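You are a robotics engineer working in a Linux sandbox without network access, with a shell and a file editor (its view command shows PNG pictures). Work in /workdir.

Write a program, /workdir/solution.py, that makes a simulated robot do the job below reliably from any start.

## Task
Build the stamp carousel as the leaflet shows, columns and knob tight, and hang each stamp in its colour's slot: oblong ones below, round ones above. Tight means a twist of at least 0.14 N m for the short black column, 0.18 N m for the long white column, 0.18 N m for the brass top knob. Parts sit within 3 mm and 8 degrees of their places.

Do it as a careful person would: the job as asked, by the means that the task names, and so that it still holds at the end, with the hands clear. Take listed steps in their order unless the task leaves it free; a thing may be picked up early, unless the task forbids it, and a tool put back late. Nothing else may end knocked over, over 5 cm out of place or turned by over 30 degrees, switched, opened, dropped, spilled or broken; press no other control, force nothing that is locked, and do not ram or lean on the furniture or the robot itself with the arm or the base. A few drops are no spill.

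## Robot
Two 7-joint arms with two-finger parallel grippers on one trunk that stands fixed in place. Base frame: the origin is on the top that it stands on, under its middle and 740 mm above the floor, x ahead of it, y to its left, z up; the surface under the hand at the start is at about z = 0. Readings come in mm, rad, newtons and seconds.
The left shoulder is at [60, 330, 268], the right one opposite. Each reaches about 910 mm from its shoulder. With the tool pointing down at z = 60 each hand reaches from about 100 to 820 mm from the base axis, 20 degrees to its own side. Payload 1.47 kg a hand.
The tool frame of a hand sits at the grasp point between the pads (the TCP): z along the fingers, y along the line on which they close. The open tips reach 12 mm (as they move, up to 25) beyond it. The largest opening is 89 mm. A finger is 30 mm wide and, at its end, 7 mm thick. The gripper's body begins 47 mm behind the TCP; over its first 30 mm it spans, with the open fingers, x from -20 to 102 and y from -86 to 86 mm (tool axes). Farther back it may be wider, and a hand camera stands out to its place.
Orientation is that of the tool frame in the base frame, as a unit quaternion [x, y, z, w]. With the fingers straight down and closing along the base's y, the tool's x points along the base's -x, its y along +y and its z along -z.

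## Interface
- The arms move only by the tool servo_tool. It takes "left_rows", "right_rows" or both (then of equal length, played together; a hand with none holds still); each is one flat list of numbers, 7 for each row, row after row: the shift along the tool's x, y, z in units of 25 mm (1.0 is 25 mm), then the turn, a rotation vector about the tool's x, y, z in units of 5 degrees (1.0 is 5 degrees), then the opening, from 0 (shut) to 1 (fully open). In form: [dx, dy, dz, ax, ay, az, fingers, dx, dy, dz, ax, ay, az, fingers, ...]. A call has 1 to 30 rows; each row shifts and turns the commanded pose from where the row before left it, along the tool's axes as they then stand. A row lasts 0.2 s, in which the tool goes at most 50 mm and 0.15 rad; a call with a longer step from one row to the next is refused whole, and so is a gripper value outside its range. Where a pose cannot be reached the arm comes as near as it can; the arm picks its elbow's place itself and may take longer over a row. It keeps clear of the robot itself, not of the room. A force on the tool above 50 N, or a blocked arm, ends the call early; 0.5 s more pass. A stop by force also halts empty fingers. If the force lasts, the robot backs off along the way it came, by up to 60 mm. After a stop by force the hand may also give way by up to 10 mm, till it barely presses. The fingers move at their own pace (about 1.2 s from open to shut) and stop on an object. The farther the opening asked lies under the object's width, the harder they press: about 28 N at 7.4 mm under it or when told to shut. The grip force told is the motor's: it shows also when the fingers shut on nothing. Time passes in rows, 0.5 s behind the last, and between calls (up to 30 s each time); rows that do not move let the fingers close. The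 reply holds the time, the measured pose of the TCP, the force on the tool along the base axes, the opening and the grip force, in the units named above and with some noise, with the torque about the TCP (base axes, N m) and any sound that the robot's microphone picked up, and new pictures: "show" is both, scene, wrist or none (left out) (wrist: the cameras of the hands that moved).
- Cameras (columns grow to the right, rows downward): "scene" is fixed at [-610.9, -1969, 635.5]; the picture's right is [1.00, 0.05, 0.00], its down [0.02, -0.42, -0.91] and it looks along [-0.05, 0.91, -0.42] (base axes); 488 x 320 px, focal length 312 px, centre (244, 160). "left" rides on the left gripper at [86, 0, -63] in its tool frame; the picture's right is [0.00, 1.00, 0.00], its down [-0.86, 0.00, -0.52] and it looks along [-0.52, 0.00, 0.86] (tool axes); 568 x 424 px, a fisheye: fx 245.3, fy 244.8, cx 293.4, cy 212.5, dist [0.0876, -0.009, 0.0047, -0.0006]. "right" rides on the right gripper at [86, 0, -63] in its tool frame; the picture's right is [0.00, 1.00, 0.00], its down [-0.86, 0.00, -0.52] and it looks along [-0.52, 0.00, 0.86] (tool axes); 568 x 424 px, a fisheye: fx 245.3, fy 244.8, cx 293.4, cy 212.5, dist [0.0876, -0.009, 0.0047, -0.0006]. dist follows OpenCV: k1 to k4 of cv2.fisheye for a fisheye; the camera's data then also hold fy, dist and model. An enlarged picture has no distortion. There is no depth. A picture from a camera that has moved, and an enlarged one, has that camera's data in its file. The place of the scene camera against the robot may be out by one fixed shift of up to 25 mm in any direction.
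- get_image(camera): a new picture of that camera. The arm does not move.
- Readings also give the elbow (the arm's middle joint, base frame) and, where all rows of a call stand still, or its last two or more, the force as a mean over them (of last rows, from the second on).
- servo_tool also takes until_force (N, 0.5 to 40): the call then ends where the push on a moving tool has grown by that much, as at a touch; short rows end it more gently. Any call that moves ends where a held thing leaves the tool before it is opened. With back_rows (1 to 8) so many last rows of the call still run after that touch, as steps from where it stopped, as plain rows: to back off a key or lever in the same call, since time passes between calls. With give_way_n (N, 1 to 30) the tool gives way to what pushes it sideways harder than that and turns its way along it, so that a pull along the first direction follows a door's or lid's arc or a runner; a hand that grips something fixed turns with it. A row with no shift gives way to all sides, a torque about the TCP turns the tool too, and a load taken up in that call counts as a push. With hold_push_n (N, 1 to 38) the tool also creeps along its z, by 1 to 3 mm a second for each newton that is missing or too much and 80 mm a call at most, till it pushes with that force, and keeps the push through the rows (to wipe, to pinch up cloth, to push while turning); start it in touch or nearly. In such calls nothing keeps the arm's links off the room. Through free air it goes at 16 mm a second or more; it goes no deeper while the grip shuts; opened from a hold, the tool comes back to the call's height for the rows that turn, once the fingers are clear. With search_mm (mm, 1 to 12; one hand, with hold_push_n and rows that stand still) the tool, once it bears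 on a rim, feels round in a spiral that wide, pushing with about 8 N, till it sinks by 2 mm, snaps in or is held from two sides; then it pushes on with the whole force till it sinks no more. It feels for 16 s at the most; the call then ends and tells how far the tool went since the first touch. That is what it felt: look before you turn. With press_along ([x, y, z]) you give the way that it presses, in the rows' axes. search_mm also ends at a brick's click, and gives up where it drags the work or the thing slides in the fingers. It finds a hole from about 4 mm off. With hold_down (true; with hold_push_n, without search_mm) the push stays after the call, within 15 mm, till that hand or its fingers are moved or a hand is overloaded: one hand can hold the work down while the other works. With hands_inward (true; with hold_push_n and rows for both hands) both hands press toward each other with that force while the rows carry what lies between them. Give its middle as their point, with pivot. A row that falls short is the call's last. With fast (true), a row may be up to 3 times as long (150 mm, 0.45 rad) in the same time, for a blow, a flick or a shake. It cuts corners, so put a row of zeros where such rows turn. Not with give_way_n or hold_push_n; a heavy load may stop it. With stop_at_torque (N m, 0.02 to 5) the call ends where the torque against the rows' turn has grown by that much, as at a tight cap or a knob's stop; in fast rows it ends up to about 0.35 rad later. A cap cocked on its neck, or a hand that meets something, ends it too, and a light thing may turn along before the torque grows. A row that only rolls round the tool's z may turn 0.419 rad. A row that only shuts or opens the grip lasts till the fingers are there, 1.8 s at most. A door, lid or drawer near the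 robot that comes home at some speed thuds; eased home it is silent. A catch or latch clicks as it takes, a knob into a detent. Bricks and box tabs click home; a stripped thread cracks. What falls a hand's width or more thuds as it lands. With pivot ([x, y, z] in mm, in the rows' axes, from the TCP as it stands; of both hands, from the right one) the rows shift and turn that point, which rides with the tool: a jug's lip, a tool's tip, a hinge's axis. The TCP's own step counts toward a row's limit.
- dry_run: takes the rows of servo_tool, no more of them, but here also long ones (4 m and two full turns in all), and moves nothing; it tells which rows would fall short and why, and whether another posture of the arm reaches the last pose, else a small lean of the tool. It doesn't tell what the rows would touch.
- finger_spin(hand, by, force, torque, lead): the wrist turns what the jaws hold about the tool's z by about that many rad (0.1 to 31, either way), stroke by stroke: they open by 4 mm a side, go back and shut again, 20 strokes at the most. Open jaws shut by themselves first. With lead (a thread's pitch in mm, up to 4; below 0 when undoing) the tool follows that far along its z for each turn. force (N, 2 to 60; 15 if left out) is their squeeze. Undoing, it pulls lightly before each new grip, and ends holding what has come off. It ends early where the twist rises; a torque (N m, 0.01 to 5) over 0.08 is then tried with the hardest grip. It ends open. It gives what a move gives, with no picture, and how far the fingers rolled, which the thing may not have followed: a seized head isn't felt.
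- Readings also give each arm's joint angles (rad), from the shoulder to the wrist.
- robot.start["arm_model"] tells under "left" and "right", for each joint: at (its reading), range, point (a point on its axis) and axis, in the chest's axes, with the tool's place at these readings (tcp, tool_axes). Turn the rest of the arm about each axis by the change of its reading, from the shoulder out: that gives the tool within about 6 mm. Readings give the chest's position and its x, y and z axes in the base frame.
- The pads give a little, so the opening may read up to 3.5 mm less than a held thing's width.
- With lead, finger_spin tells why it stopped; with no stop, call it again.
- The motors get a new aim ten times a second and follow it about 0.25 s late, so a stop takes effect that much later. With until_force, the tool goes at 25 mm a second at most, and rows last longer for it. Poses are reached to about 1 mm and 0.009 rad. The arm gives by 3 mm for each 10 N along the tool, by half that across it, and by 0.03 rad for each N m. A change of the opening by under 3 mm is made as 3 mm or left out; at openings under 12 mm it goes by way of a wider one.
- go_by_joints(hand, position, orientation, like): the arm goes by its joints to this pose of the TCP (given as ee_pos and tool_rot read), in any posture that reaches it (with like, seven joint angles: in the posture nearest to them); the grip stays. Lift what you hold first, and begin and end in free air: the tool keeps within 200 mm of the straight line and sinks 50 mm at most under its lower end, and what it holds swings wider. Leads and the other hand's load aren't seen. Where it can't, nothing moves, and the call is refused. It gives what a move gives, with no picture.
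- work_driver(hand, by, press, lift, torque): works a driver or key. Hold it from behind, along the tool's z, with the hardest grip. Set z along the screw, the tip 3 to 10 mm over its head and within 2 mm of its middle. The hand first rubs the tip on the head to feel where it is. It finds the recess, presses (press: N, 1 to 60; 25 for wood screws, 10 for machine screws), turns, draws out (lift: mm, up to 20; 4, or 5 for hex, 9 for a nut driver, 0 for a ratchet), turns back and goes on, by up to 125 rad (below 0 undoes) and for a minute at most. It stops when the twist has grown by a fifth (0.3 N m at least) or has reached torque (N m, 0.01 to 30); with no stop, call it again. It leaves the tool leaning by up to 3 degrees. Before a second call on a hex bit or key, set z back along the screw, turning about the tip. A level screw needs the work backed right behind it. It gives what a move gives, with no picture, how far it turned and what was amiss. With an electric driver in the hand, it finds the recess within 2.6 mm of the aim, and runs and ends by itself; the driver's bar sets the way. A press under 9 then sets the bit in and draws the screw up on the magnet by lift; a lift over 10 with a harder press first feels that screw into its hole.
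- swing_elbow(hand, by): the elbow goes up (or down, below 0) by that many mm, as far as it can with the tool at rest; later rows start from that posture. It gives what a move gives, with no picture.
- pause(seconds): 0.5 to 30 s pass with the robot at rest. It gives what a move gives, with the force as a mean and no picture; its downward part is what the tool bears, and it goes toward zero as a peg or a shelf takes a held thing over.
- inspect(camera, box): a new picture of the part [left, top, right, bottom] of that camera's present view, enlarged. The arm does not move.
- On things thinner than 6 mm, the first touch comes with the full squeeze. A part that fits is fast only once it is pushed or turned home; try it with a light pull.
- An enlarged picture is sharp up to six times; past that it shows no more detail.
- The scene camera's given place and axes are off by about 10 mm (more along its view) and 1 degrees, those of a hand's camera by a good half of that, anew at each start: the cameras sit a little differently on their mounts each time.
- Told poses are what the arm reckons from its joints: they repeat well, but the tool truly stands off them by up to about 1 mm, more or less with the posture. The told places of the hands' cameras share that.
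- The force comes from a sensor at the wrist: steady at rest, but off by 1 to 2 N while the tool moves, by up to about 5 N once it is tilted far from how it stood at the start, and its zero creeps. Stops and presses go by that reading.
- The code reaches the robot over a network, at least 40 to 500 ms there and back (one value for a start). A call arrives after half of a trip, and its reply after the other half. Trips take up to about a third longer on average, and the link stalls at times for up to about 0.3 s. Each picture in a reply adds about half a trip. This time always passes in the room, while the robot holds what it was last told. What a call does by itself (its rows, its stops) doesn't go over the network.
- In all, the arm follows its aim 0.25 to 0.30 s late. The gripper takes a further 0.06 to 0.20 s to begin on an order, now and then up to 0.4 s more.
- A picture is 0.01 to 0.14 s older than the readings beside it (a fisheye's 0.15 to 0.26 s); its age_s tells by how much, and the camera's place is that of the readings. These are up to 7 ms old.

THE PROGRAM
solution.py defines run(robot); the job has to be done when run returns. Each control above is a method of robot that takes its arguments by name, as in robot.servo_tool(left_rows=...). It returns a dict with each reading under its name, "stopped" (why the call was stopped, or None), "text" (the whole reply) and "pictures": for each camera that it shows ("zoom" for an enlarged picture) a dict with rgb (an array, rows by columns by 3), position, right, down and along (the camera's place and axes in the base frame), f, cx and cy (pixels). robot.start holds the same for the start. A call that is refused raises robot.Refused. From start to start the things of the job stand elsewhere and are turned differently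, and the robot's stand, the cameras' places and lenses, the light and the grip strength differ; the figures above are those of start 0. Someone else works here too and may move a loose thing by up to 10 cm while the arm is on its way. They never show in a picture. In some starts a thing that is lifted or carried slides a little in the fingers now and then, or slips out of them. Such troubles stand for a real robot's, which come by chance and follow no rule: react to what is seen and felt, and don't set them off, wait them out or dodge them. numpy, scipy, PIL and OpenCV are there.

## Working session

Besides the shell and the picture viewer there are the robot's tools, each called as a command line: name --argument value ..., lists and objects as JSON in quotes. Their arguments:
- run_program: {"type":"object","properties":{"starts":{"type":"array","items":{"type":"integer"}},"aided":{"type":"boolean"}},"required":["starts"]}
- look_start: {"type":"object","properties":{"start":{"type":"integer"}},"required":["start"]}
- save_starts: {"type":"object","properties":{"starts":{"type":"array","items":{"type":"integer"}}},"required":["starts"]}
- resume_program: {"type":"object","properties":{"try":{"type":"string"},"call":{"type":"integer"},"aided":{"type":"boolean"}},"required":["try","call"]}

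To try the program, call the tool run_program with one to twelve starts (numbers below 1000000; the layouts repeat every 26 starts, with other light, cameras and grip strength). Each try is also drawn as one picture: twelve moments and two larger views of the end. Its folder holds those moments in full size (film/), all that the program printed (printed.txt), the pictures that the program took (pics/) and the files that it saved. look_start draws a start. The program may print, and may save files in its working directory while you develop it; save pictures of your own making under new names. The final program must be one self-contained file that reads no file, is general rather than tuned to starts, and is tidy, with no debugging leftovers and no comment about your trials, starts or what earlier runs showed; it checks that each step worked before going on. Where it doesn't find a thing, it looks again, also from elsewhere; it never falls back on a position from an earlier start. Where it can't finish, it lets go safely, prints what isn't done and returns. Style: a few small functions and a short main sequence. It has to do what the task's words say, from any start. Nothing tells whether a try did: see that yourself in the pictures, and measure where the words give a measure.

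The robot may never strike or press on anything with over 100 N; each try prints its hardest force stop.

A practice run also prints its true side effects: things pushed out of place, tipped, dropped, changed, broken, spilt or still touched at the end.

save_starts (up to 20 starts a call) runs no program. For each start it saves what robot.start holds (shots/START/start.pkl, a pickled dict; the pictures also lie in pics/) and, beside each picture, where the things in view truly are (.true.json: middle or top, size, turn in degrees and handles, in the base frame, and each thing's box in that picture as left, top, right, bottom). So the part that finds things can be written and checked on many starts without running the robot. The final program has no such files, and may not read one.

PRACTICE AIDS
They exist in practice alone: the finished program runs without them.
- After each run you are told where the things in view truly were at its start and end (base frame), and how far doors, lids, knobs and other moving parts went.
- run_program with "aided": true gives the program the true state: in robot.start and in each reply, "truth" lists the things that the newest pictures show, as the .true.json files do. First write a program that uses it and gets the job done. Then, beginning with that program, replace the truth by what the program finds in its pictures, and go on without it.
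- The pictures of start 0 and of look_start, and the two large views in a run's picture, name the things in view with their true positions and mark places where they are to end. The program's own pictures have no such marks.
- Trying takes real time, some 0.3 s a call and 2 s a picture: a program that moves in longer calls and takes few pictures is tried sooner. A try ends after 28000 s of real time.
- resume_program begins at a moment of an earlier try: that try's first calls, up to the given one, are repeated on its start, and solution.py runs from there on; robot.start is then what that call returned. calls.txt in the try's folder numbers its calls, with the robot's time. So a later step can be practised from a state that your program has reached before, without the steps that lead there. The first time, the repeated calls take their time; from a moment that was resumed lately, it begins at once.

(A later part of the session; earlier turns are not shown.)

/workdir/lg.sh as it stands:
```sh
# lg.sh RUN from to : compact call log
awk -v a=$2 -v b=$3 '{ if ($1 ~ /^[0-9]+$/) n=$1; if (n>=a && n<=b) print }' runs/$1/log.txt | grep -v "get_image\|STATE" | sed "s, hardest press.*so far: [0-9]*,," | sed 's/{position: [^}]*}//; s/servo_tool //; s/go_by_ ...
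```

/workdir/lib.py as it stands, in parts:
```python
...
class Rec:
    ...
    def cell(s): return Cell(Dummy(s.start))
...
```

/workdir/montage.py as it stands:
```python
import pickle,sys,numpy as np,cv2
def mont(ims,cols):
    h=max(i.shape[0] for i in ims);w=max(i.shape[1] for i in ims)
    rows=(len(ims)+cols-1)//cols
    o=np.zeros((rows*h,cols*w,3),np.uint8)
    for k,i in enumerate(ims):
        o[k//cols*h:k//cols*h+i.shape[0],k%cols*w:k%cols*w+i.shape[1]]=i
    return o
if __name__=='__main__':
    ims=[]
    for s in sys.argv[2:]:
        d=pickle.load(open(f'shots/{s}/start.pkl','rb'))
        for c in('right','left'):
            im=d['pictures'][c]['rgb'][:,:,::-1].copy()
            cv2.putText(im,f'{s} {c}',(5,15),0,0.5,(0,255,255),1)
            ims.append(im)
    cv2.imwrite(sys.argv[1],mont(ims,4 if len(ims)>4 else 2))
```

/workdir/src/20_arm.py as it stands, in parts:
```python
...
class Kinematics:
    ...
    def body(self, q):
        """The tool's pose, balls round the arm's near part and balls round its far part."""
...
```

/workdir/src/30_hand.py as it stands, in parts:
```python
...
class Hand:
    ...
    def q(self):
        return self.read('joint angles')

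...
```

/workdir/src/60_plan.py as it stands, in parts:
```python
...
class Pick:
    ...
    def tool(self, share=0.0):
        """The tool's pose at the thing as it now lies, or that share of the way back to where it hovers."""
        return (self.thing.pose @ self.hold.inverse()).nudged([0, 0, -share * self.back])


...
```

```bash
cd /workdir && python3 - <<'EOF'
from lib import *
r=Rec('042_start57'); c=r.cell(); n=0
for name,args,rep in r.rec[1:]:
    if isinstance(rep,str): continue
    n+=1
    if 'left_ee_pos' in rep and (n in(47,48,184,185,190,730,731,732,733,734,748,749)):
        c.reply=rep; h=c.hands[1]; tool,near,far=h.arm.body(h.q); print(n,'leant' in rep['text'],h.q.round(2),'elbow',rep['right_elbow'],'balls',far[0,:3].round(),far[2,:3].round(),'fore',far[3,:3].round(),far[7,:3].round(),'tool',tool.p.round())
im=cv2.imread(sorted(glob.glob('runs/042_start57/pics/000_scene.png'))[0]); print(im.shape)
cv2.imwrite('v/a.png',cv2.resize(im[:220,120:440],None,fx=4,fy=4,interpolation=cv2.INTER_CUBIC))
EOF
ls runs/042_start57/film | head -20; W=200 sh lg.sh 042_start57 160 192 | grep -v pause
```

```text
47 False [ 0.8 -1.2  0.   2.3  0.   2.  -0.4] elbow [-117.9, -510.1, 424.1] balls [ -86. -542.  424.] [-179. -451.  424.] fore [-116. -508.  512.] [  34. -355.  621.] tool [ 125. -263.  401.]
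48 True [ 1.  -0.5  0.1  2.3  0.   1.3 -1.5] elbow [8.0, -398.0, 552.8] balls [  47. -420.  555.] [ -65. -356.  550.] fore [  36. -345.  618.] [ 154. -144.  559.] tool [219. -31. 296.]
184 False [ 0.2 -0.5 -0.   2.8 -0.   0.8  1.3] elbow [-18.1, -349.8, 555.0] balls [  -8. -394.  554.] [ -36. -268.  556.] fore [  66. -332.  577.] [ 225. -294.  401.] tool [ 339. -267.  110.]
185 True [ 0.2 -0.1 -0.   2.9 -0.   0.4  1.3] elbow [72.9, -328.1, 564.9] balls [  83. -372.  565.] [  55. -245.  566.] fore [ 159. -309.  554.] [ 244. -290.  331.] tool [ 340. -268.   28.]
190 True [ 0.2 -0.5 -0.   2.9 -0.   0.8  1.3] elbow [-22.1, -349.2, 553.1] balls [ -12. -393.  553.] [ -41. -267.  554.] fore [  61. -331.  576.] [ 222. -294.  402.] tool [ 337. -267.  111.]
730 False [ 0.9 -0.2  0.   2.5 -0.3  1.2 -0.6] elbow [52.0, -336.9, 564.9] balls [  89. -363.  566.] [ -17. -288.  565.] fore [ 100. -270.  598.] [ 208. -121.  444.] tool [ 289. -132.  158.]
731 True [ 1.2 -0.4  0.1  2.2 -0.2  1.2 -1.8] elbow [37.1, -384.9, 560.2] balls [  80. -399.  561.] [ -44. -359.  558.] fore [  55. -325.  622.] [ 126. -106.  555.] tool [220.  22. 302.]
732 True [ 1.2 -0.4  0.1  2.2 -0.2  1.2 -1.8] elbow [38.0, -384.0, 560.0] balls [  81. -397.  561.] [ -44. -359.  558.] fore [  55. -323.  621.] [ 125. -104.  550.] tool [219.  28. 298.]
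733 True [ 1.2 -0.4  0.1  2.1 -0.2  1.3 -1.8] elbow [34.9, -388.1, 558.9] balls [  78. -401.  560.] [ -46. -365.  557.] fore [  49. -334.  627.] [ 116. -108.  582.] tool [210.  26. 337.]
734 True [ 1.5 -0.2  0.1  2.6 -0.3  0.2 -2.7] elbow [57.0, -327.9, 566.0] balls [ 102. -330.  566.] [ -27. -325.  565.] fore [  61. -241.  583.] [ 68. -87. 399.] tool [ 74. 127. 164.]
748 True [ 1.3 -0.4  0.   2.5 -0.1  0.7 -2.3] elbow [42.0, -380.9, 561.0] balls [  86. -392.  562.] [ -40. -359.  560.] fore [  62. -305.  603.] [ 116. -112.  471.] tool [180.  83. 232.]
749 True [ 1.3 -0.3  0.1  2.5 -0.1  0.7 -2.3] elbow [43.0, -375.0, 562.1] balls [  87. -385.  563.] [ -40. -356.  560.] fore [  60. -299.  604.] [ 108. -103.  473.] tool [167.  90. 232.]
(320, 488, 3)
00_0s.png
01_49s.png
02_90s.png
03_158s.png
04_246s.png
05_381s.png
06_620s.png
07_967s.png
08_1132s.png
09_1393s.png
10_1644s.png
11_1996s.png
160 269.8 R {n:1,d:[-1.7,1.0,0.0],o:43} p[329.1,-263.7,109.6] F[0.2,0.2,0.2] w43.5
161 273.7 R {uf:3,n:3,d:[-0.0,0.0,83.5],o:43} p[328.9,-263.2,26.3] F[0.3,0.1,0.7] w43.5
# fit check_target short black column q0.54 d[-0.   0.1  0. ] w[ 0.  -0.  -0.2] at[ 333.4 -274.8   12.6]
164 276.5 R {n:1,o:0} p[328.8,-263.3,26.6] F[-0.2,0.5,0.1] w25.7
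165 278.0 R {n:4,d:[0.0,0.0,-85.0],o:0} p[329.1,-263.0,112.3] F[0.0,0.4,0.4] w0.0 heard:thud stopped in row 4 (right hand):the held thing left the tool; the commanded pose is now the measured one
# !! Trying again:the short black column slipped out of the fingers.
# == back_off 
166 279.2 R {n:1,o:14} p[329.0,-263.0,111.9] F[0.0,0.2,0.1] w14.0
167 280.4 R {n:2,d:[0.0,0.0,-40.0],o:14} p[329.0,-262.4,152.5] F[0.1,0.3,0.4] w14.0
# == locate short black column
168 285.4 go R  p[335.6,-275.4,228.2] F[0.1,0.3,0.1] w14.0 dq0.04 j[0.24,-0.68,-0.03,2.62,-0.02,1.19,-2.34]
171 289.3 go R  p[335.5,-275.8,228.4] F[0.0,0.1,0.2] w14.0 dq0.02 j[0.18,-0.68,0.01,2.62,0.01,1.19,-0.8]
174 293.2 go R  p[335.3,-275.3,228.2] F[0.0,0.3,0.1] w14.0 dq0.02 j[0.18,-0.68,0.02,2.62,0.01,1.19,0.77]
177 297.1 go R  p[335.3,-275.3,228.0] F[0.1,0.3,0.5] w14.0 dq0.01 j[0.19,-0.68,0.0,2.62,0.0,1.19,2.35]
# search short black column [ 347.  -284.4   12.6] ax[-0.5  0.9  0. ] yaw 0 lab 0.0 0.71* 0.42 0.41 0.39 0.39 0.29 0.23
# == take short black column right at [ 347.  -284.4   12.6] open 43 hold axis [-1.0, -0.0, 0.0] d 90
180 300.1 R {n:1,o:43} p[335.3,-275.3,228.0] F[0.0,0.2,0.1] w42.9
181 302.3 go R  p[338.3,-267.1,109.7] F[-0.2,0.1,0.1] w42.9 dq0.02 j[0.24,-0.45,-0.02,2.84,-0.01,0.75,1.28]
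# fit check_target short black column q0.75 d[ 0.5 -0.2  0. ] w[0.  0.  0.1] at[ 347.5 -284.5   12.6]
184 304.5 R {n:1,d:[0.4,-0.3,0.0],o:43} p[338.3,-267.1,109.8] F[0.0,0.0,0.2] w42.9
185 308.5 R {uf:3,n:3,d:[0.0,-0.0,83.5],o:43} p[339.7,-268.1,28.5] F[-0.1,0.3,0.2] w42.9 the right forearm leant on something, up to 34 N
# fit check_target short black column q0.73 d[ 0.3 -0.2  0. ] w[ 0.  0. -0.] at[ 347.7 -284.8   12.6]
188 310.7 R {n:1,d:[-0.5,1.1,0.0],o:43} p[338.2,-267.6,27.6] F[-0.2,0.4,0.2] w42.9 the right forearm leant on something, up to 31 N
189 312.1 R {n:1,o:0} p[336.9,-267.3,26.6] F[-0.2,0.4,0.1] w25.7 the right forearm leant on something, up to 17 N
190 313.6 R {n:4,d:[0.0,0.0,-85.0],o:0} p[336.7,-267.5,111.1] F[0.0,0.3,-0.4] w25.7 the right forearm leant on something, up to 5 N
# == hand_over short black column right
191 316.1 go R  p[331.5,-0.8,170.0] F[0.2,0.0,-0.5] w25.7 dq0.04 j[0.68,-0.25,0.04,2.65,1.32,0.59,1.18]
```

```bash
cd /workdir; wc -l src/*; cat src/00* src/10* src/15*
```

```text
   12 src/00_head.py
  144 src/10_geometry.py
  142 src/15_things.py
   93 src/20_arm.py
  232 src/25_vision.py
  241 src/30_hand.py
   85 src/40_cell.py
  360 src/50_find.py
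  211 src/60_plan.py
  230 src/70_steps.py
   75 src/80_main.py
 1825 total
from contextlib import suppress
from functools import lru_cache
from itertools import islice, product

import cv2
import numpy as np
from scipy.optimize import least_squares
from scipy.sparse.csgraph import dijkstra
from scipy.spatial.distance import cdist
from scipy.spatial.transform import Rotation


# ---------------------------------------------------------------- geometry

X, Y, Z = np.eye(3)
RANDOM = np.random.default_rng(0)


class Trouble(Exception):
    """A step did not work out and has to be planned anew."""


class NoWay(Trouble):
    """An arm cannot get to a posture."""


def turn(axis, angle):
    x, y, z = axis
    k = np.array([[0, -z, y], [z, 0, -x], [-y, x, 0]])
    return np.eye(3) + np.sin(angle) * k + (1 - np.cos(angle)) * k @ k


def rotvec(matrix):
    return Rotation.from_matrix(matrix).as_rotvec()


def from_rotvec(vector):
    return Rotation.from_rotvec(vector).as_matrix()


def unit(v):
    return v / (np.linalg.norm(v, axis=-1, keepdims=True) + 1e-12)


def heading(angle):
    return np.array([np.cos(angle), np.sin(angle), 0.0])


def circle(count):
    return np.array([heading(2 * np.pi * k / count) for k in range(count)])


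def bearing(v):
    return np.arctan2(v[1], v[0])


def wrap(angle, period=2 * np.pi):
    return (angle + period / 2) % period - period / 2


def frame(z, x):
    """Axes with the given z, and an x as near as can be to the given one."""
    y = unit(np.cross(z, x))
    return np.stack([np.cross(y, unit(z)), y, unit(z)], 1)


def down(yaw):
    """Tool axes with the fingers straight down and the camera toward yaw."""
    return frame(-Z, heading(yaw))


class Pose:
    def __init__(self, p=(0, 0, 0), R=np.eye(3)):
        self.p, self.R = np.array(p, float), R

    def __matmul__(self, other):
        if isinstance(other, Pose):
            return Pose(self.p + self.R @ other.p, self.R @ other.R)
        return np.asarray(other) @ self.R.T + self.p

    def __add__(self, shift):
        return Pose(self.p + shift, self.R)

    def __sub__(self, shift):
        return Pose(self.p - shift, self.R)

    def inverse(self):
        return Pose(-self.R.T @ self.p, self.R.T)

    def nudged(self, shift, spin=(0, 0, 0)):
        """Shifted along and turned about its own axes."""
        return self @ Pose(shift, from_rotvec(spin))

    @property
    def yaw(self):
        return bearing(self.R[:, 0])

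    @property
    def axis(self):
        return self.R[:, 2]


def upright(position, yaw=0.0):
    return Pose(position, turn(Z, yaw))


def apart(a, b):
    """The distance between two points as seen from above."""
    return np.hypot(*(a - b)[:2])


def alike(a, b):
    return np.linalg.norm(a.p - b.p) < 30 and np.linalg.norm(rotvec(a.R.T @ b.R)) < 0.6


class Solids:
    """Boxes and cylinders, each given as (pose, half sizes); a cylinder has two: radius and half length."""

    def __init__(self, items):
        self.p = np.array([pose.p for pose, _ in items])[:, None]
        self.R = np.array([pose.R for pose, _ in items])
        self.half = np.array([[h[0], h[-2] if len(h) == 3 else 1e6, h[-1]] for _, h in items])[:, None]
        self.round = np.array([len(h) == 2 for _, h in items])[:, None]

    def gap(self, balls):
        """The distance of each ball (x, y, z, radius) from the nearest solid."""
        local = np.abs((balls[:, :3] - self.p) @ self.R)
        local[..., 0] = np.where(self.round, np.hypot(local[..., 0], local[..., 1]), local[..., 0])
        out = local - self.half
        distance = np.linalg.norm(np.maximum(out, 0), axis=2) + np.minimum(out.max(2), 0)
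        return distance.min(0) - balls[:, 3]

    def hide(self, points, eye):
        """For each solid and point, whether the solid stands between the point and the eye."""
        start, way = (eye - self.p) @ self.R, (points - eye) @ self.R + 1e-9
        middle, spread = -start / way, self.half / np.abs(way)
        first, last = (middle - spread).max(2), (middle + spread).min(2)
        square = (way[..., :2] ** 2).sum(2)
        middle = -(start[..., :2] * way[..., :2]).sum(2) / square
        spread = middle ** 2 + (self.half[..., 0] ** 2 - (start[..., :2] ** 2).sum(2)) / square
        spread = np.where(self.round, np.sqrt(np.maximum(spread, 0)), np.inf)
        return np.minimum(np.minimum(last, middle + spread), 0.997) > np.maximum(np.maximum(first, middle - spread), 0)


def ball_gap(a, b):
    return (cdist(a[:, :3], b[:, :3]) - a[:, 3:] - b[:, 3]).min()


def ball_row(a, b, radius, count):
    return np.c_[np.linspace(a, b, count), np.full(count, radius)]


def placed(pose, balls):
    return np.c_[pose @ balls[:, :3], balls[:, 3]]


# ---------------------------------------------------------------- the things of the job

LOWER_COLOURS = 'red', 'orange', 'yellow', 'green', 'teal', 'blue', 'purple', 'black'
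UPPER_COLOURS = 'red', 'white', 'green', 'yellow', 'blue', 'black'
LYING = frame(X, Z)


class Part:
    """A convex piece of a thing, in the thing's frame."""

    def __init__(self, colour, corners, is_round=True):
        self.colour, self.corners = colour, corners
        low, high = corners.min(0), corners.max(0)
        self.middle, half = (low + high) / 2, (high - low) / 2
        self.half = half[::2] if is_round else half
        spread = corners[np.linspace(0, len(corners) - 1, 19).astype(int)] - self.middle
        self.probes = self.middle + np.vstack([0.75 * spread, 0.35 * spread[::4]])


def turned(colour, *profile, at=0):
    """A part of round section, from its (radius, height) pairs."""
    ring = circle(48 if profile[0][0] > 40 else 24)
    return Part(colour, at + np.vstack([radius * ring + height * Z for radius, height in profile]))


class Kind:
    """A thing's shape, standing on its origin with z up, and how it is gripped."""

    def __init__(self, parts, main, tips, width, marks=(), notches=(), labels=(), sides=(), rests=(Pose(),), turns=1):
        self.parts, self.main = parts, parts[main]
        self.marks, self.notches, self.labels = list(marks), list(notches), list(labels)
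        self.telling = {0, main, -1} | {k for k, part in enumerate(parts) if part.colour == 'steel'}
        self.tips, self.width = tips, width  # from above: the fingertips' height and what they close on
        self.sides = sides  # the heights at which it can be taken from the side
        self.rests, self.turns = rests, turns  # how it may lie on the table, the usual way first
        self.height = max(part.corners[:, 2].max() for part in parts)
        self.radius = max(np.hypot(*part.corners[:, :2].T).max() for part in parts)
        self.is_plate = self.radius > 50
        self.balls = np.vstack([covering(part) for part in parts])

    def rests_as_usual(self, pose):
        return abs(pose.axis[2] - self.rests[0].axis[2]) < 0.3


def covering(part):
    """Balls that fill out a part, for keeping it clear of things while it is carried."""
    half = part.half
    if len(half) == 3:
        return np.array([[x, y, part.middle[2], half[2]] for x in (-4, 4) for y in np.linspace(-14, 14, 4)])
    if half[0] > 40:
        return np.array([[*(r * heading(a) + part.middle), 4] for r in (half[0] - 4, 0.6 * half[0])
                         for a in np.linspace(0, 2 * np.pi, 32, endpoint=False)])
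    radius = min(half)
    if half[0] > 1.2 * radius:
        return np.array([[*((half[0] - radius) * heading(a) + part.middle), radius] for a in np.arange(6) * np.pi / 3])
    end = (half[1] - radius) * Z
    return ball_row(part.middle - end, part.middle + end, radius, int(end[2] / radius * 1.5) + 2)


def column_kind(colour, length):
    parts = [turned(colour, (12.7, 0), (12.7, length)), turned('steel', (3.6, length), (3.6, length + 24))]
    rims = [turned(colour, (12.6, -0.2), (12.6, -0.1)), turned('black', (4, -0.2), (4, -0.1))]
    return Kind(parts, 0, length - 24, 26, notches=rims, sides=[14, 21, 6, 0, *range(30, length, 8)],
                rests=[Pose(12.6 * Z, LYING), Pose()])


def disc_kind(radius, colours):
    slots = {colour: 2 * np.pi * k / len(colours) for k, colour in enumerate(colours)}
    dots = [turned(colour, (7.2, 3.1), (7.2, 3.2), at=(radius - 37) * heading(a)) for colour, a in slots.items()]
    notch = np.array([(radius - x, y, 3.1) for x in (3, 22) for y in (-6.2, 6.2)])
    kind = Kind([turned('grey', (radius, 0), (radius, 3)), turned('grey', (15.8, 3), (15.8, 15))], 0, 5.5, 31,
                marks=dots, notches=[Part('not grey', notch @ turn(Z, a).T) for a in slots.values()], turns=48)
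    kind.slots, kind.hook = slots, radius - 18  # where a stamp hangs
    return kind


def cuboid(colour, *spans):
    return Part(colour, np.array(list(product(*spans)), float), is_round=False)


def stamp_kind(colour, oblong):
    """The label of an oblong stamp faces its x."""
    labels = [cuboid('paper', (9.6, 9.9), (-21, 21), (2, 15.4))] if oblong else []
    if oblong:
        block = cuboid('wood or paper', (-9.5, 9.5), (-20.7, 20.7), (2.3, 15.8))
        lying = [Pose(10 * Z, LYING), Pose(21 * Z, turn(Y, 0.2) @ frame(X, Y))]
    else:
        block, lying = turned('wood', (13.5, 0), (13.5, 15)), [Pose(13.5 * Z, turn(Y, 0.05) @ LYING)]
    head = turned(colour, (5, 40), (8.5, 42), (10.3, 45), (11, 50), (11, 56), (10, 60), (7.5, 63.3), (3.5, 65))
    return Kind([block, turned(colour, (4.3, 15), (4.3, 40)), head], 2, 44, 22, labels=labels, sides=(10, 4, 16),
                rests=[Pose(), *lying], turns=24 if oblong else 1)


BASE = Kind([turned('black', (75, 0), (75, 9)), turned('black', (16, 12), (16, 24)),
             turned('steel', (4, 24), (4, 33))], 0, 14.5, 32)
KNOB = Kind([turned('yellow', (12, 0), (12, 10)), turned('yellow', (12, 10), (15.6, 11.3), (15.6, 25), (11.2, 29.8))], 1, 11, 32,
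            sides=(-6,), rests=[Pose(), Pose(16 * Z, LYING)])


class Thing:
    def __init__(self, name, kind, support=None, seat=Pose(), twist=0.0, keyed=False):
        self.name, self.kind = name, kind
        self.support, self.seat = support, seat  # what it belongs on, and its pose in that thing's frame
        self.twist, self.keyed = twist, keyed  # the twist that it must hold, and whether it must face a given way
        self.hangs = seat.p[2] < 0
        self.pose, self.last_seen = None, None  # the pose is None while it is lost or held
        self.seated, self.tight = support is None, not twist
        self.sought = False  # whether it has been looked for in vain
        self.label = 0.0  # how sure it is that an oblong stamp's label is where its pose says

    @property
    def place(self):
        return self.support.pose @ self.seat

    @property
    def mounted(self):
        """Whether it is on the carousel, well seated or not."""
        return self.pose.p[2] > 22.5

    def rests_on(self, other):
        return self is other or bool(self.support and self.support.rests_on(other))

    def solids(self, pose=None, parts=None):
        return [((pose or self.pose) @ Pose(part.middle), part.half) for part in parts or self.kind.parts]


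def stamps_for(disc, oblong):
    return [Thing(f'{colour} {"oblong" if oblong else "round"} stamp', stamp_kind(colour, oblong), disc,
                  upright(disc.kind.hook * heading(angle) - 40 * Z, angle), keyed=oblong)
            for colour, angle in disc.kind.slots.items()]


def job_list(base):
    """The things to be fitted, in the leaflet's order."""
    short = Thing('short black column', column_kind('black', 62), base, Pose(24 * Z), twist=0.14)
    large = Thing('large disc', disc_kind(91.5, LOWER_COLOURS), base, upright(86 * Z, np.radians(-89.5)), keyed=True)
    long = Thing('long white column', column_kind('white', 74), large, Pose(16 * Z), twist=0.18)
    small = Thing('small disc', disc_kind(66.5, UPPER_COLOURS), large, upright(90 * Z, np.radians(6.5)), keyed=True)
    knob = Thing('brass knob', KNOB, small, Pose(16 * Z), twist=0.18)
    return [short, large, long, *stamps_for(large, True), small, knob, *stamps_for(small, False)]
```

```bash
cd /workdir; cat src/20* src/30*
```

```text
# ---------------------------------------------------------------- the arms

FULL_OPENING = 88.8
JOINT_MARGIN = 0.04


def fingertip(opening):
    """How far the fingertips reach beyond the TCP."""
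    return np.sqrt(55 ** 2 - (opening / 2 - 9.5) ** 2) - 30


@lru_cache(None)
def hand_balls(opening):
    """Balls that cover the gripper and its camera, in the tool frame."""
    tip, half, balls = fingertip(opening), opening / 2, []
    for side in (1, -1):
        balls += [(x, side * (half + 3.5), tip - 4, 4) for x in (-11, -4, 4, 11)]
        balls += [(x, side * (half + 6.5), tip - z, 7) for x in (-8, 0, 8) for z in (15, 26, 37)]
        balls += [(0, side * (half + 7), tip - 48, 14), (0, side * (half + 25), tip - 60, 13),
                  (0, side * (41 + 0.38 * opening), -40 - 0.26 * opening, 13),
                  (0, side * 29, -64, 25), (0, side * 17, -102, 37), (0, side * 15, -140, 41),
                  (-46, side * 6, -90, 15), (-46, side * 6, -106, 15), (86, side * 4, -72, 22)]
    return np.array(balls + [(0, 0, -64, 25), (55, 0, -105, 20), (84, 0, -88, 20)], float)


class Kinematics:
    def __init__(self, model, chest):
        self.at, self.limits = np.array(model['at']), np.array(model['range'])
        self.points, self.axes = np.array(model['point']) + chest, unit(np.array(model['axis']))
        self.tool = Pose(np.array(model['tcp']) + chest, np.array(model['tool_axes']).T)
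        self.shoulder = self.points[0]

    def chain(self, q):
        """The tool's pose, and a point on and the direction of each joint's axis."""
        R, shift, points, axes = np.eye(3), np.zeros(3), [], []
        for point, axis, angle in zip(self.points, self.axes, q - self.at):
            points.append(R @ point + shift)
            axes.append(R @ axis)
            R = R @ turn(axis, angle)
            shift = points[-1] - R @ point
        return Pose(shift, R) @ self.tool, np.array(points), np.array(axes)

    def allows(self, q):
        return q is not None and (np.abs(q - self.limits.mean(1)) < np.ptp(self.limits, axis=1) / 2 - JOINT_MARGIN).all()

    def slack(self, q):
        """How far the elbow is from being folded shut; close to that it swings out by itself in straight moves."""
        return self.limits[3, 1] - q[3]

    def solve(self, pose, seed):
        """Joint angles near the seed, with its third joint kept and without regard to stops, that reach the pose."""
        q, free = np.array(seed, float), [0, 1, 3, 4, 5, 6]
        for _ in range(25):
            tool, points, axes = self.chain(q)
            error = np.r_[(pose.p - tool.p) / 300, rotvec(pose.R @ tool.R.T)]
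            if np.abs(error).max() < 1e-3:
                return wrap(q - self.limits.mean(1)) + self.limits.mean(1)
            jacobian = np.c_[np.cross(axes, tool.p - points) / 300, axes].T[:, free]
            step = np.linalg.solve(jacobian.T @ jacobian + 1e-4 * np.eye(6), jacobian.T @ error)
            q[free] += step * min(1, 0.7 / np.abs(step).max())
        return None

    def postures(self, pose):
        """Postures that reach the pose, the one with the elbow straight above first."""
        wrist = pose @ [0, 0, -240] - self.shoulder
        reach, sense = np.hypot(*wrist[:2]), self.axes[0, 2]
        for swivel in (0, 0.5, -0.5, 1.0, -1.0) if 125 < reach and np.linalg.norm(wrist) < 740 else ():
            q = np.array([sense * bearing(wrist) - swivel, (reach - 480) / 380, swivel, 2.2, 0, 0.9, 0])
            q[6] = -sense * bearing(self.chain(q)[0].R.T @ pose.R[:, 0])
            q = self.solve(pose, q)
            if self.allows(q):
                yield q

    def folded(self, facing, roll=0, lean=0.75):
        """The posture with the hand drawn in and up toward that bearing, fingers down."""
        return np.array([self.axes[0, 2] * facing, -lean, 0, 2.3, 0, 0.84 + lean, roll])

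    def body(self, q):
        """The tool's pose, balls round the arm's near part and balls round its far part."""
        tool, points, axes = self.chain(q)
        shoulder, elbow, wrist = points[1], points[3], points[4]
        along = axes[4] * np.sign(axes[4] @ (wrist - elbow))
        foot = shoulder * [1, 1, 0]
        near = [ball_row(foot + 30 * Z, foot + 78 * Z, 67, 2), ball_row(foot + 125 * Z, shoulder, 55, 4),
                ball_row(shoulder - 88 * axes[1], shoulder + 72 * axes[1], 45, 4),
                ball_row(0.67 * shoulder + 0.33 * points[2] - 55 * axes[1], points[2], 59, 4)]
        far = [ball_row(elbow - 45 * axes[3], elbow + 85 * axes[3], 56, 3),
               ball_row(wrist - 300 * along, wrist - 60 * along, 52, 5),
               ball_row(wrist - 40 * axes[5], wrist + 40 * axes[5], 48, 2),
               ball_row(tool @ [0, 0, -250], tool @ [0, 0, -175], 46, 3)]
        return tool, np.vstack(near), np.vstack(far)


# ---------------------------------------------------------------- the hands

SWEEP = np.array([600, 600, 350, 450, 250, 300, 110])  # mm that a hand may travel for a radian of each joint
BERTH = 13  # the room that the robot asks for round its links
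STILL = np.zeros(3), np.zeros(3)


def shortest_path(costs, free):
    """The cheapest chain of nodes from node 0 to node 1 whose legs are all free, or None."""
    while True:
        path, before = [1], dijkstra(costs, indices=0, return_predecessors=True)[1]
        if before[1] < 0:
            return None
        while path[0]:
            path.insert(0, before[path[0]])
        blocked = next((leg for leg in zip(path, path[1:]) if not free(*leg)), None)
        if blocked is None:
            return path
        costs[blocked] = np.inf


class Hand:
    """One arm with its gripper and camera."""

    def __init__(self, cell, name):
        self.cell, self.name = cell, name
        self.arm = Kinematics(cell.reply['arm_model'][name], np.array(cell.reply['chest position']))
        self.side = np.sign(self.arm.shoulder[1])
        self.bias = np.zeros(3)  # by which this arm's readings differ from the first one's
        self.mount = np.zeros(6)  # by how much the camera sits shifted and turned
        self.table_colour = np.float32([150, 140, 115])
        self.aim, self.opening = self.pose, self.width
        self.load, self.hold = None, None  # the thing held, and its pose in the tool frame
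        self.misfits = 0  # how often the load, held as it is, would not go into its place
        self.rest = None  # the posture in which it waits
        self.goal, self.barred = self.q, []  # the posture last gone to, and those that have led nowhere

    def read(self, what):
        return np.array(self.cell.reply[f'{self.name}_{what}'], float)

    @property
    def pose(self):
        return Pose(self.read('ee_pos') - self.bias, Rotation.from_quat(self.read('tool_rot')).as_matrix())

    @property
    def q(self):
        return self.read('joint angles')

    @property
    def width(self):
        return float(self.read('grip_width'))

    @property
    def other(self):
        return next(hand for hand in self.cell.hands if hand is not self)

    def end_balls(self):
        balls = hand_balls(round(self.width))
        return np.vstack([balls, placed(self.hold, self.load.kind.balls)]) if self.load else balls

    def balls(self):
        tool, near, far = self.arm.body(self.q)
        return np.vstack([near, far, placed(tool, self.end_balls())])

    def berth(self, q=None, end=None):
        """The balls that the other arm has to keep out of."""
        tool, near, far = self.arm.body(self.q if q is None else q)
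        end = placed(tool, self.end_balls() if end is None else end)
        return np.vstack([near + [0, 0, 0, BERTH], far + [0, 0, 0, BERTH + 7], end])

    def screens(self):
        """The parts of the robot that may stand in this hand's pictures, as solids."""
        tool, half, tip = self.pose, self.width / 2, fingertip(self.width)
        gripper = [(tool.nudged([0, side * (half + out), tip - back]), size) for side in (1, -1)
                   for out, back, size in [(4, 5, (16, 4, 6)), (7.5, 30, (16, 7.5, 21)), (23, 62, (18, 19, 14))]]
        gripper.append((tool.nudged([0, 0, -66]), (24, 50, 20)))
        balls = np.vstack([self.arm.body(self.q)[1], self.other.balls()])
        return gripper + [(Pose(ball[:3]), (ball[3], ball[3])) for ball in balls if 12 < ball[3] > ball[2] - tool.p[2] - 60]

    def look(self):
        self.cell.call('pause', seconds=0.5)
        return View(self, self.cell.call('get_image', camera=self.name)['pictures'][self.name])

    def gap(self, q, solids, end, rival):
        """The room that a posture leaves to the solids, the arm itself and the balls round the other arm."""
        tool, near, far = self.arm.body(q)
        end = placed(tool, end)
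        every = np.vstack([near[-4:], far, end])
        return min(solids.gap(every).min(), ball_gap(every, rival), ball_gap(np.vstack([far[-5:], end]), near) - BERTH)

    def reach(self, poses, solids, end, margin, rival=None):
        """A posture at the first pose from which the others can be gone through with that margin, or None."""
        if any(solids.gap(placed(pose, end)).min() < margin for pose in poses[::-1]):
            return None
        rival = self.other.berth(self.other.rest) if rival is None else rival
        failed = [q for q in self.barred if alike(self.arm.chain(q)[0], poses[0])]
        for first in self.arm.postures(poses[0]) if len(failed) < 2 else ():
            if any(np.abs(first - q).max() < 0.3 for q in failed):
                continue
            q = first
            for pose in poses:
                before, q = q, self.arm.solve(pose, q)
                if (not self.arm.allows(q) or self.arm.slack(q) < min(0.12, 0.02 * margin)
                        or np.abs(q - before).max() > 2 or self.gap(q, solids, end, rival) < margin):
                    break
            else:
                return first
        return None

    def route(self, goal, margin):
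        """Postures that lead to the goal by straight moves of the joints, or None; near its ends the margin shrinks."""
        solids, end, rival, start = self.cell.solids(), self.end_balls(), self.other.berth(), self.q
        slack = [min(margin, self.gap(q, solids, end, rival) - 1.5) for q in (start, goal)]
        nodes = []
        for share in (0, 0.5, 1):
            q = start + share * (goal - start)
            nodes += [q + lift * np.array([0, -1, 0, 0, 0, np.cos(q[4]), 0]) for lift in (0.15, 0.4)]
            tool = self.arm.chain(q)[0]
            facing = bearing(tool.p - self.arm.shoulder)
            nodes += [self.arm.solve(tool + lift * Z, q) for lift in (60, 160)]
            nodes += [self.arm.folded(facing, roll, lean) for roll in {start[6], goal[6], q[6]} for lean in (0.75, 1.2)]

        def usable(q):
            return self.arm.allows(q) and self.arm.chain(q)[0].p[2] > 120 and self.gap(q, solids, end, rival) > margin

        nodes = [start, goal, *filter(usable, nodes)]

        @lru_cache(None)
        def free(i, j):
            count = int(np.abs(nodes[j] - nodes[i]) @ SWEEP / 25) + 3
            way, steps = np.linspace(nodes[i], nodes[j], count), np.arange(count)
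            tips = np.array([self.arm.chain(q)[0].p for q in way])
            if tips[:, 2].min() < min(tips[0, 2], tips[-1, 2]) - 35:
                return False
            rise = (steps - count / 6).clip(0)
            first, last = slack[0] if i == 0 else margin, slack[1] if j == 1 else margin
            need = np.minimum(first + rise, last + rise[::-1]).clip(None, margin)
            return all(self.gap(way[k], solids, end, rival) >= need[k] for k in sorted(steps[1:-1], key=lambda k: k % 5))

        for _ in range(4):
            costs = cdist(nodes, nodes, 'chebyshev') + 0.8
            path = shortest_path(costs, free)
            if path:
                return [nodes[k] for k in path[1:]]
            tries = [nodes[k] + RANDOM.normal(0, [0.3, 0.3, 0.3, 0.3, 0.2, 0.3, 0.8]) for k in (0, 1, -1) * 15]
            nodes += [q for q in tries if usable(q)][:12]
        return None

    def swing(self, q, pose=None, splits=3):
        """Goes straight to a posture, in halves if need be."""
        start, pose = self.q, pose or self.arm.chain(q)[0]
        strays = np.linalg.norm(self.arm.chain((start + q) / 2)[0].p - (self.pose.p + pose.p) / 2) > 120
        reply = None if strays else self.cell.call(
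            'go_by_joints', hand=self.name, position=(pose.p + self.bias).tolist(), like=q.tolist(),
            orientation=Rotation.from_matrix(pose.R).as_quat().tolist())
        if reply:
            self.aim = self.pose if reply['stopped'] else pose
            self.feel()
            if reply['stopped']:
                raise Trouble(reply['stopped'])
        elif splits:
            self.swing((start + q) / 2, None, splits - 1)
            self.swing(q, pose, splits - 1)
        else:
            raise NoWay(f'the {self.name} arm finds no way')

    def travel(self, goal, pose=None):
        """Goes to a posture, and to the pose meant by it, round everything that is known."""
        self.goal = goal
        try:
            route = self.route(goal, 18) or self.route(goal, 9)
            if not route:
                raise NoWay(f'there is no free way for the {self.name} arm')
            for q in route[:-1]:
                self.swing(q)
            self.swing(goal, pose)
        except NoWay:
            self.barred.append(goal)
            raise

    def park(self):
        if np.abs(self.q - self.rest).max() > 0.3:
            self.travel(self.rest)

    def rows(self, rows, **options):
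        """Plays rows of (shift in mm, turn in rad) along the tool's axes; tells whether they were cut short."""
        flat = [float(v) for shift, spin in rows
                for v in (*np.divide(shift, 25), *np.degrees(spin) / 5, min(1, self.opening / FULL_OPENING))]
        reply = self.cell.call('servo_tool', **{self.name + '_rows': flat}, **options)
        for shift, spin in rows:
            self.aim = self.aim.nudged(shift, spin)
        beyond = not reply or 'out of reach' in reply['text']
        if beyond and options:
            self.barred.append(self.goal)
        short = beyond or bool(reply['stopped'])
        if short or options.keys() - {'until_force'}:
            self.aim = self.pose
        self.feel()
        return short

    def slide(self, target, speed=150, **options):
        """Moves the tool on a straight line; tells whether it was stopped on the way."""
        start, q = self.aim, self.arm.solve(target, self.q)
        if q is not None and self.arm.slack(q) < min(0.03, self.arm.slack(self.q)):
            raise NoWay(f'the {self.name} arm cannot fold any further')
        shift, spin = target.p - start.p, rotvec(start.R.T @ target.R)
        count = int(max(np.linalg.norm(shift) / (0.2 * speed), np.linalg.norm(spin) / 0.1)) + 1
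        rows = [((start.R @ from_rotvec(spin * k / count)).T @ shift / count, spin / count) for k in range(count)]
        return any(self.rows(rows[k:k + 30], **options) for k in range(0, count, 30))

    def withdraw(self, distance):
        """Draws the hand back along its fingers, or else straight up."""
        for target in (self.aim.nudged([0, 0, -distance]), self.aim + distance * Z):
            with suppress(NoWay):
                return self.slide(target)

    def grip(self, opening):
        self.opening = opening
        self.rows([STILL])

    def feel(self):
        """Notices when the load has slipped out of the fingers."""
        if self.load and self.width < 14:
            thing, self.load = self.load, None
            thing.last_seen = self.pose @ self.hold
            raise Trouble(f'the {thing.name} slipped out of the fingers')

    def close_on(self, thing, pose, width, excess=3):
        """Shuts the fingers on a thing, which they centre between them."""
        self.grip(0)
        if not width - 5 < self.width < width + excess:
            raise Trouble(f'the fingers did not close well on the {thing.name}')
        hold = self.pose.inverse() @ pose
        self.load, self.hold = thing, hold - Y * (hold @ [0, 0, thing.kind.tips])[1]
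        thing.pose, thing.last_seen, self.misfits = None, pose, 0

    def give_up_load(self):
        thing, self.load = self.load, None
        thing.pose = thing.last_seen = self.pose @ self.hold
```

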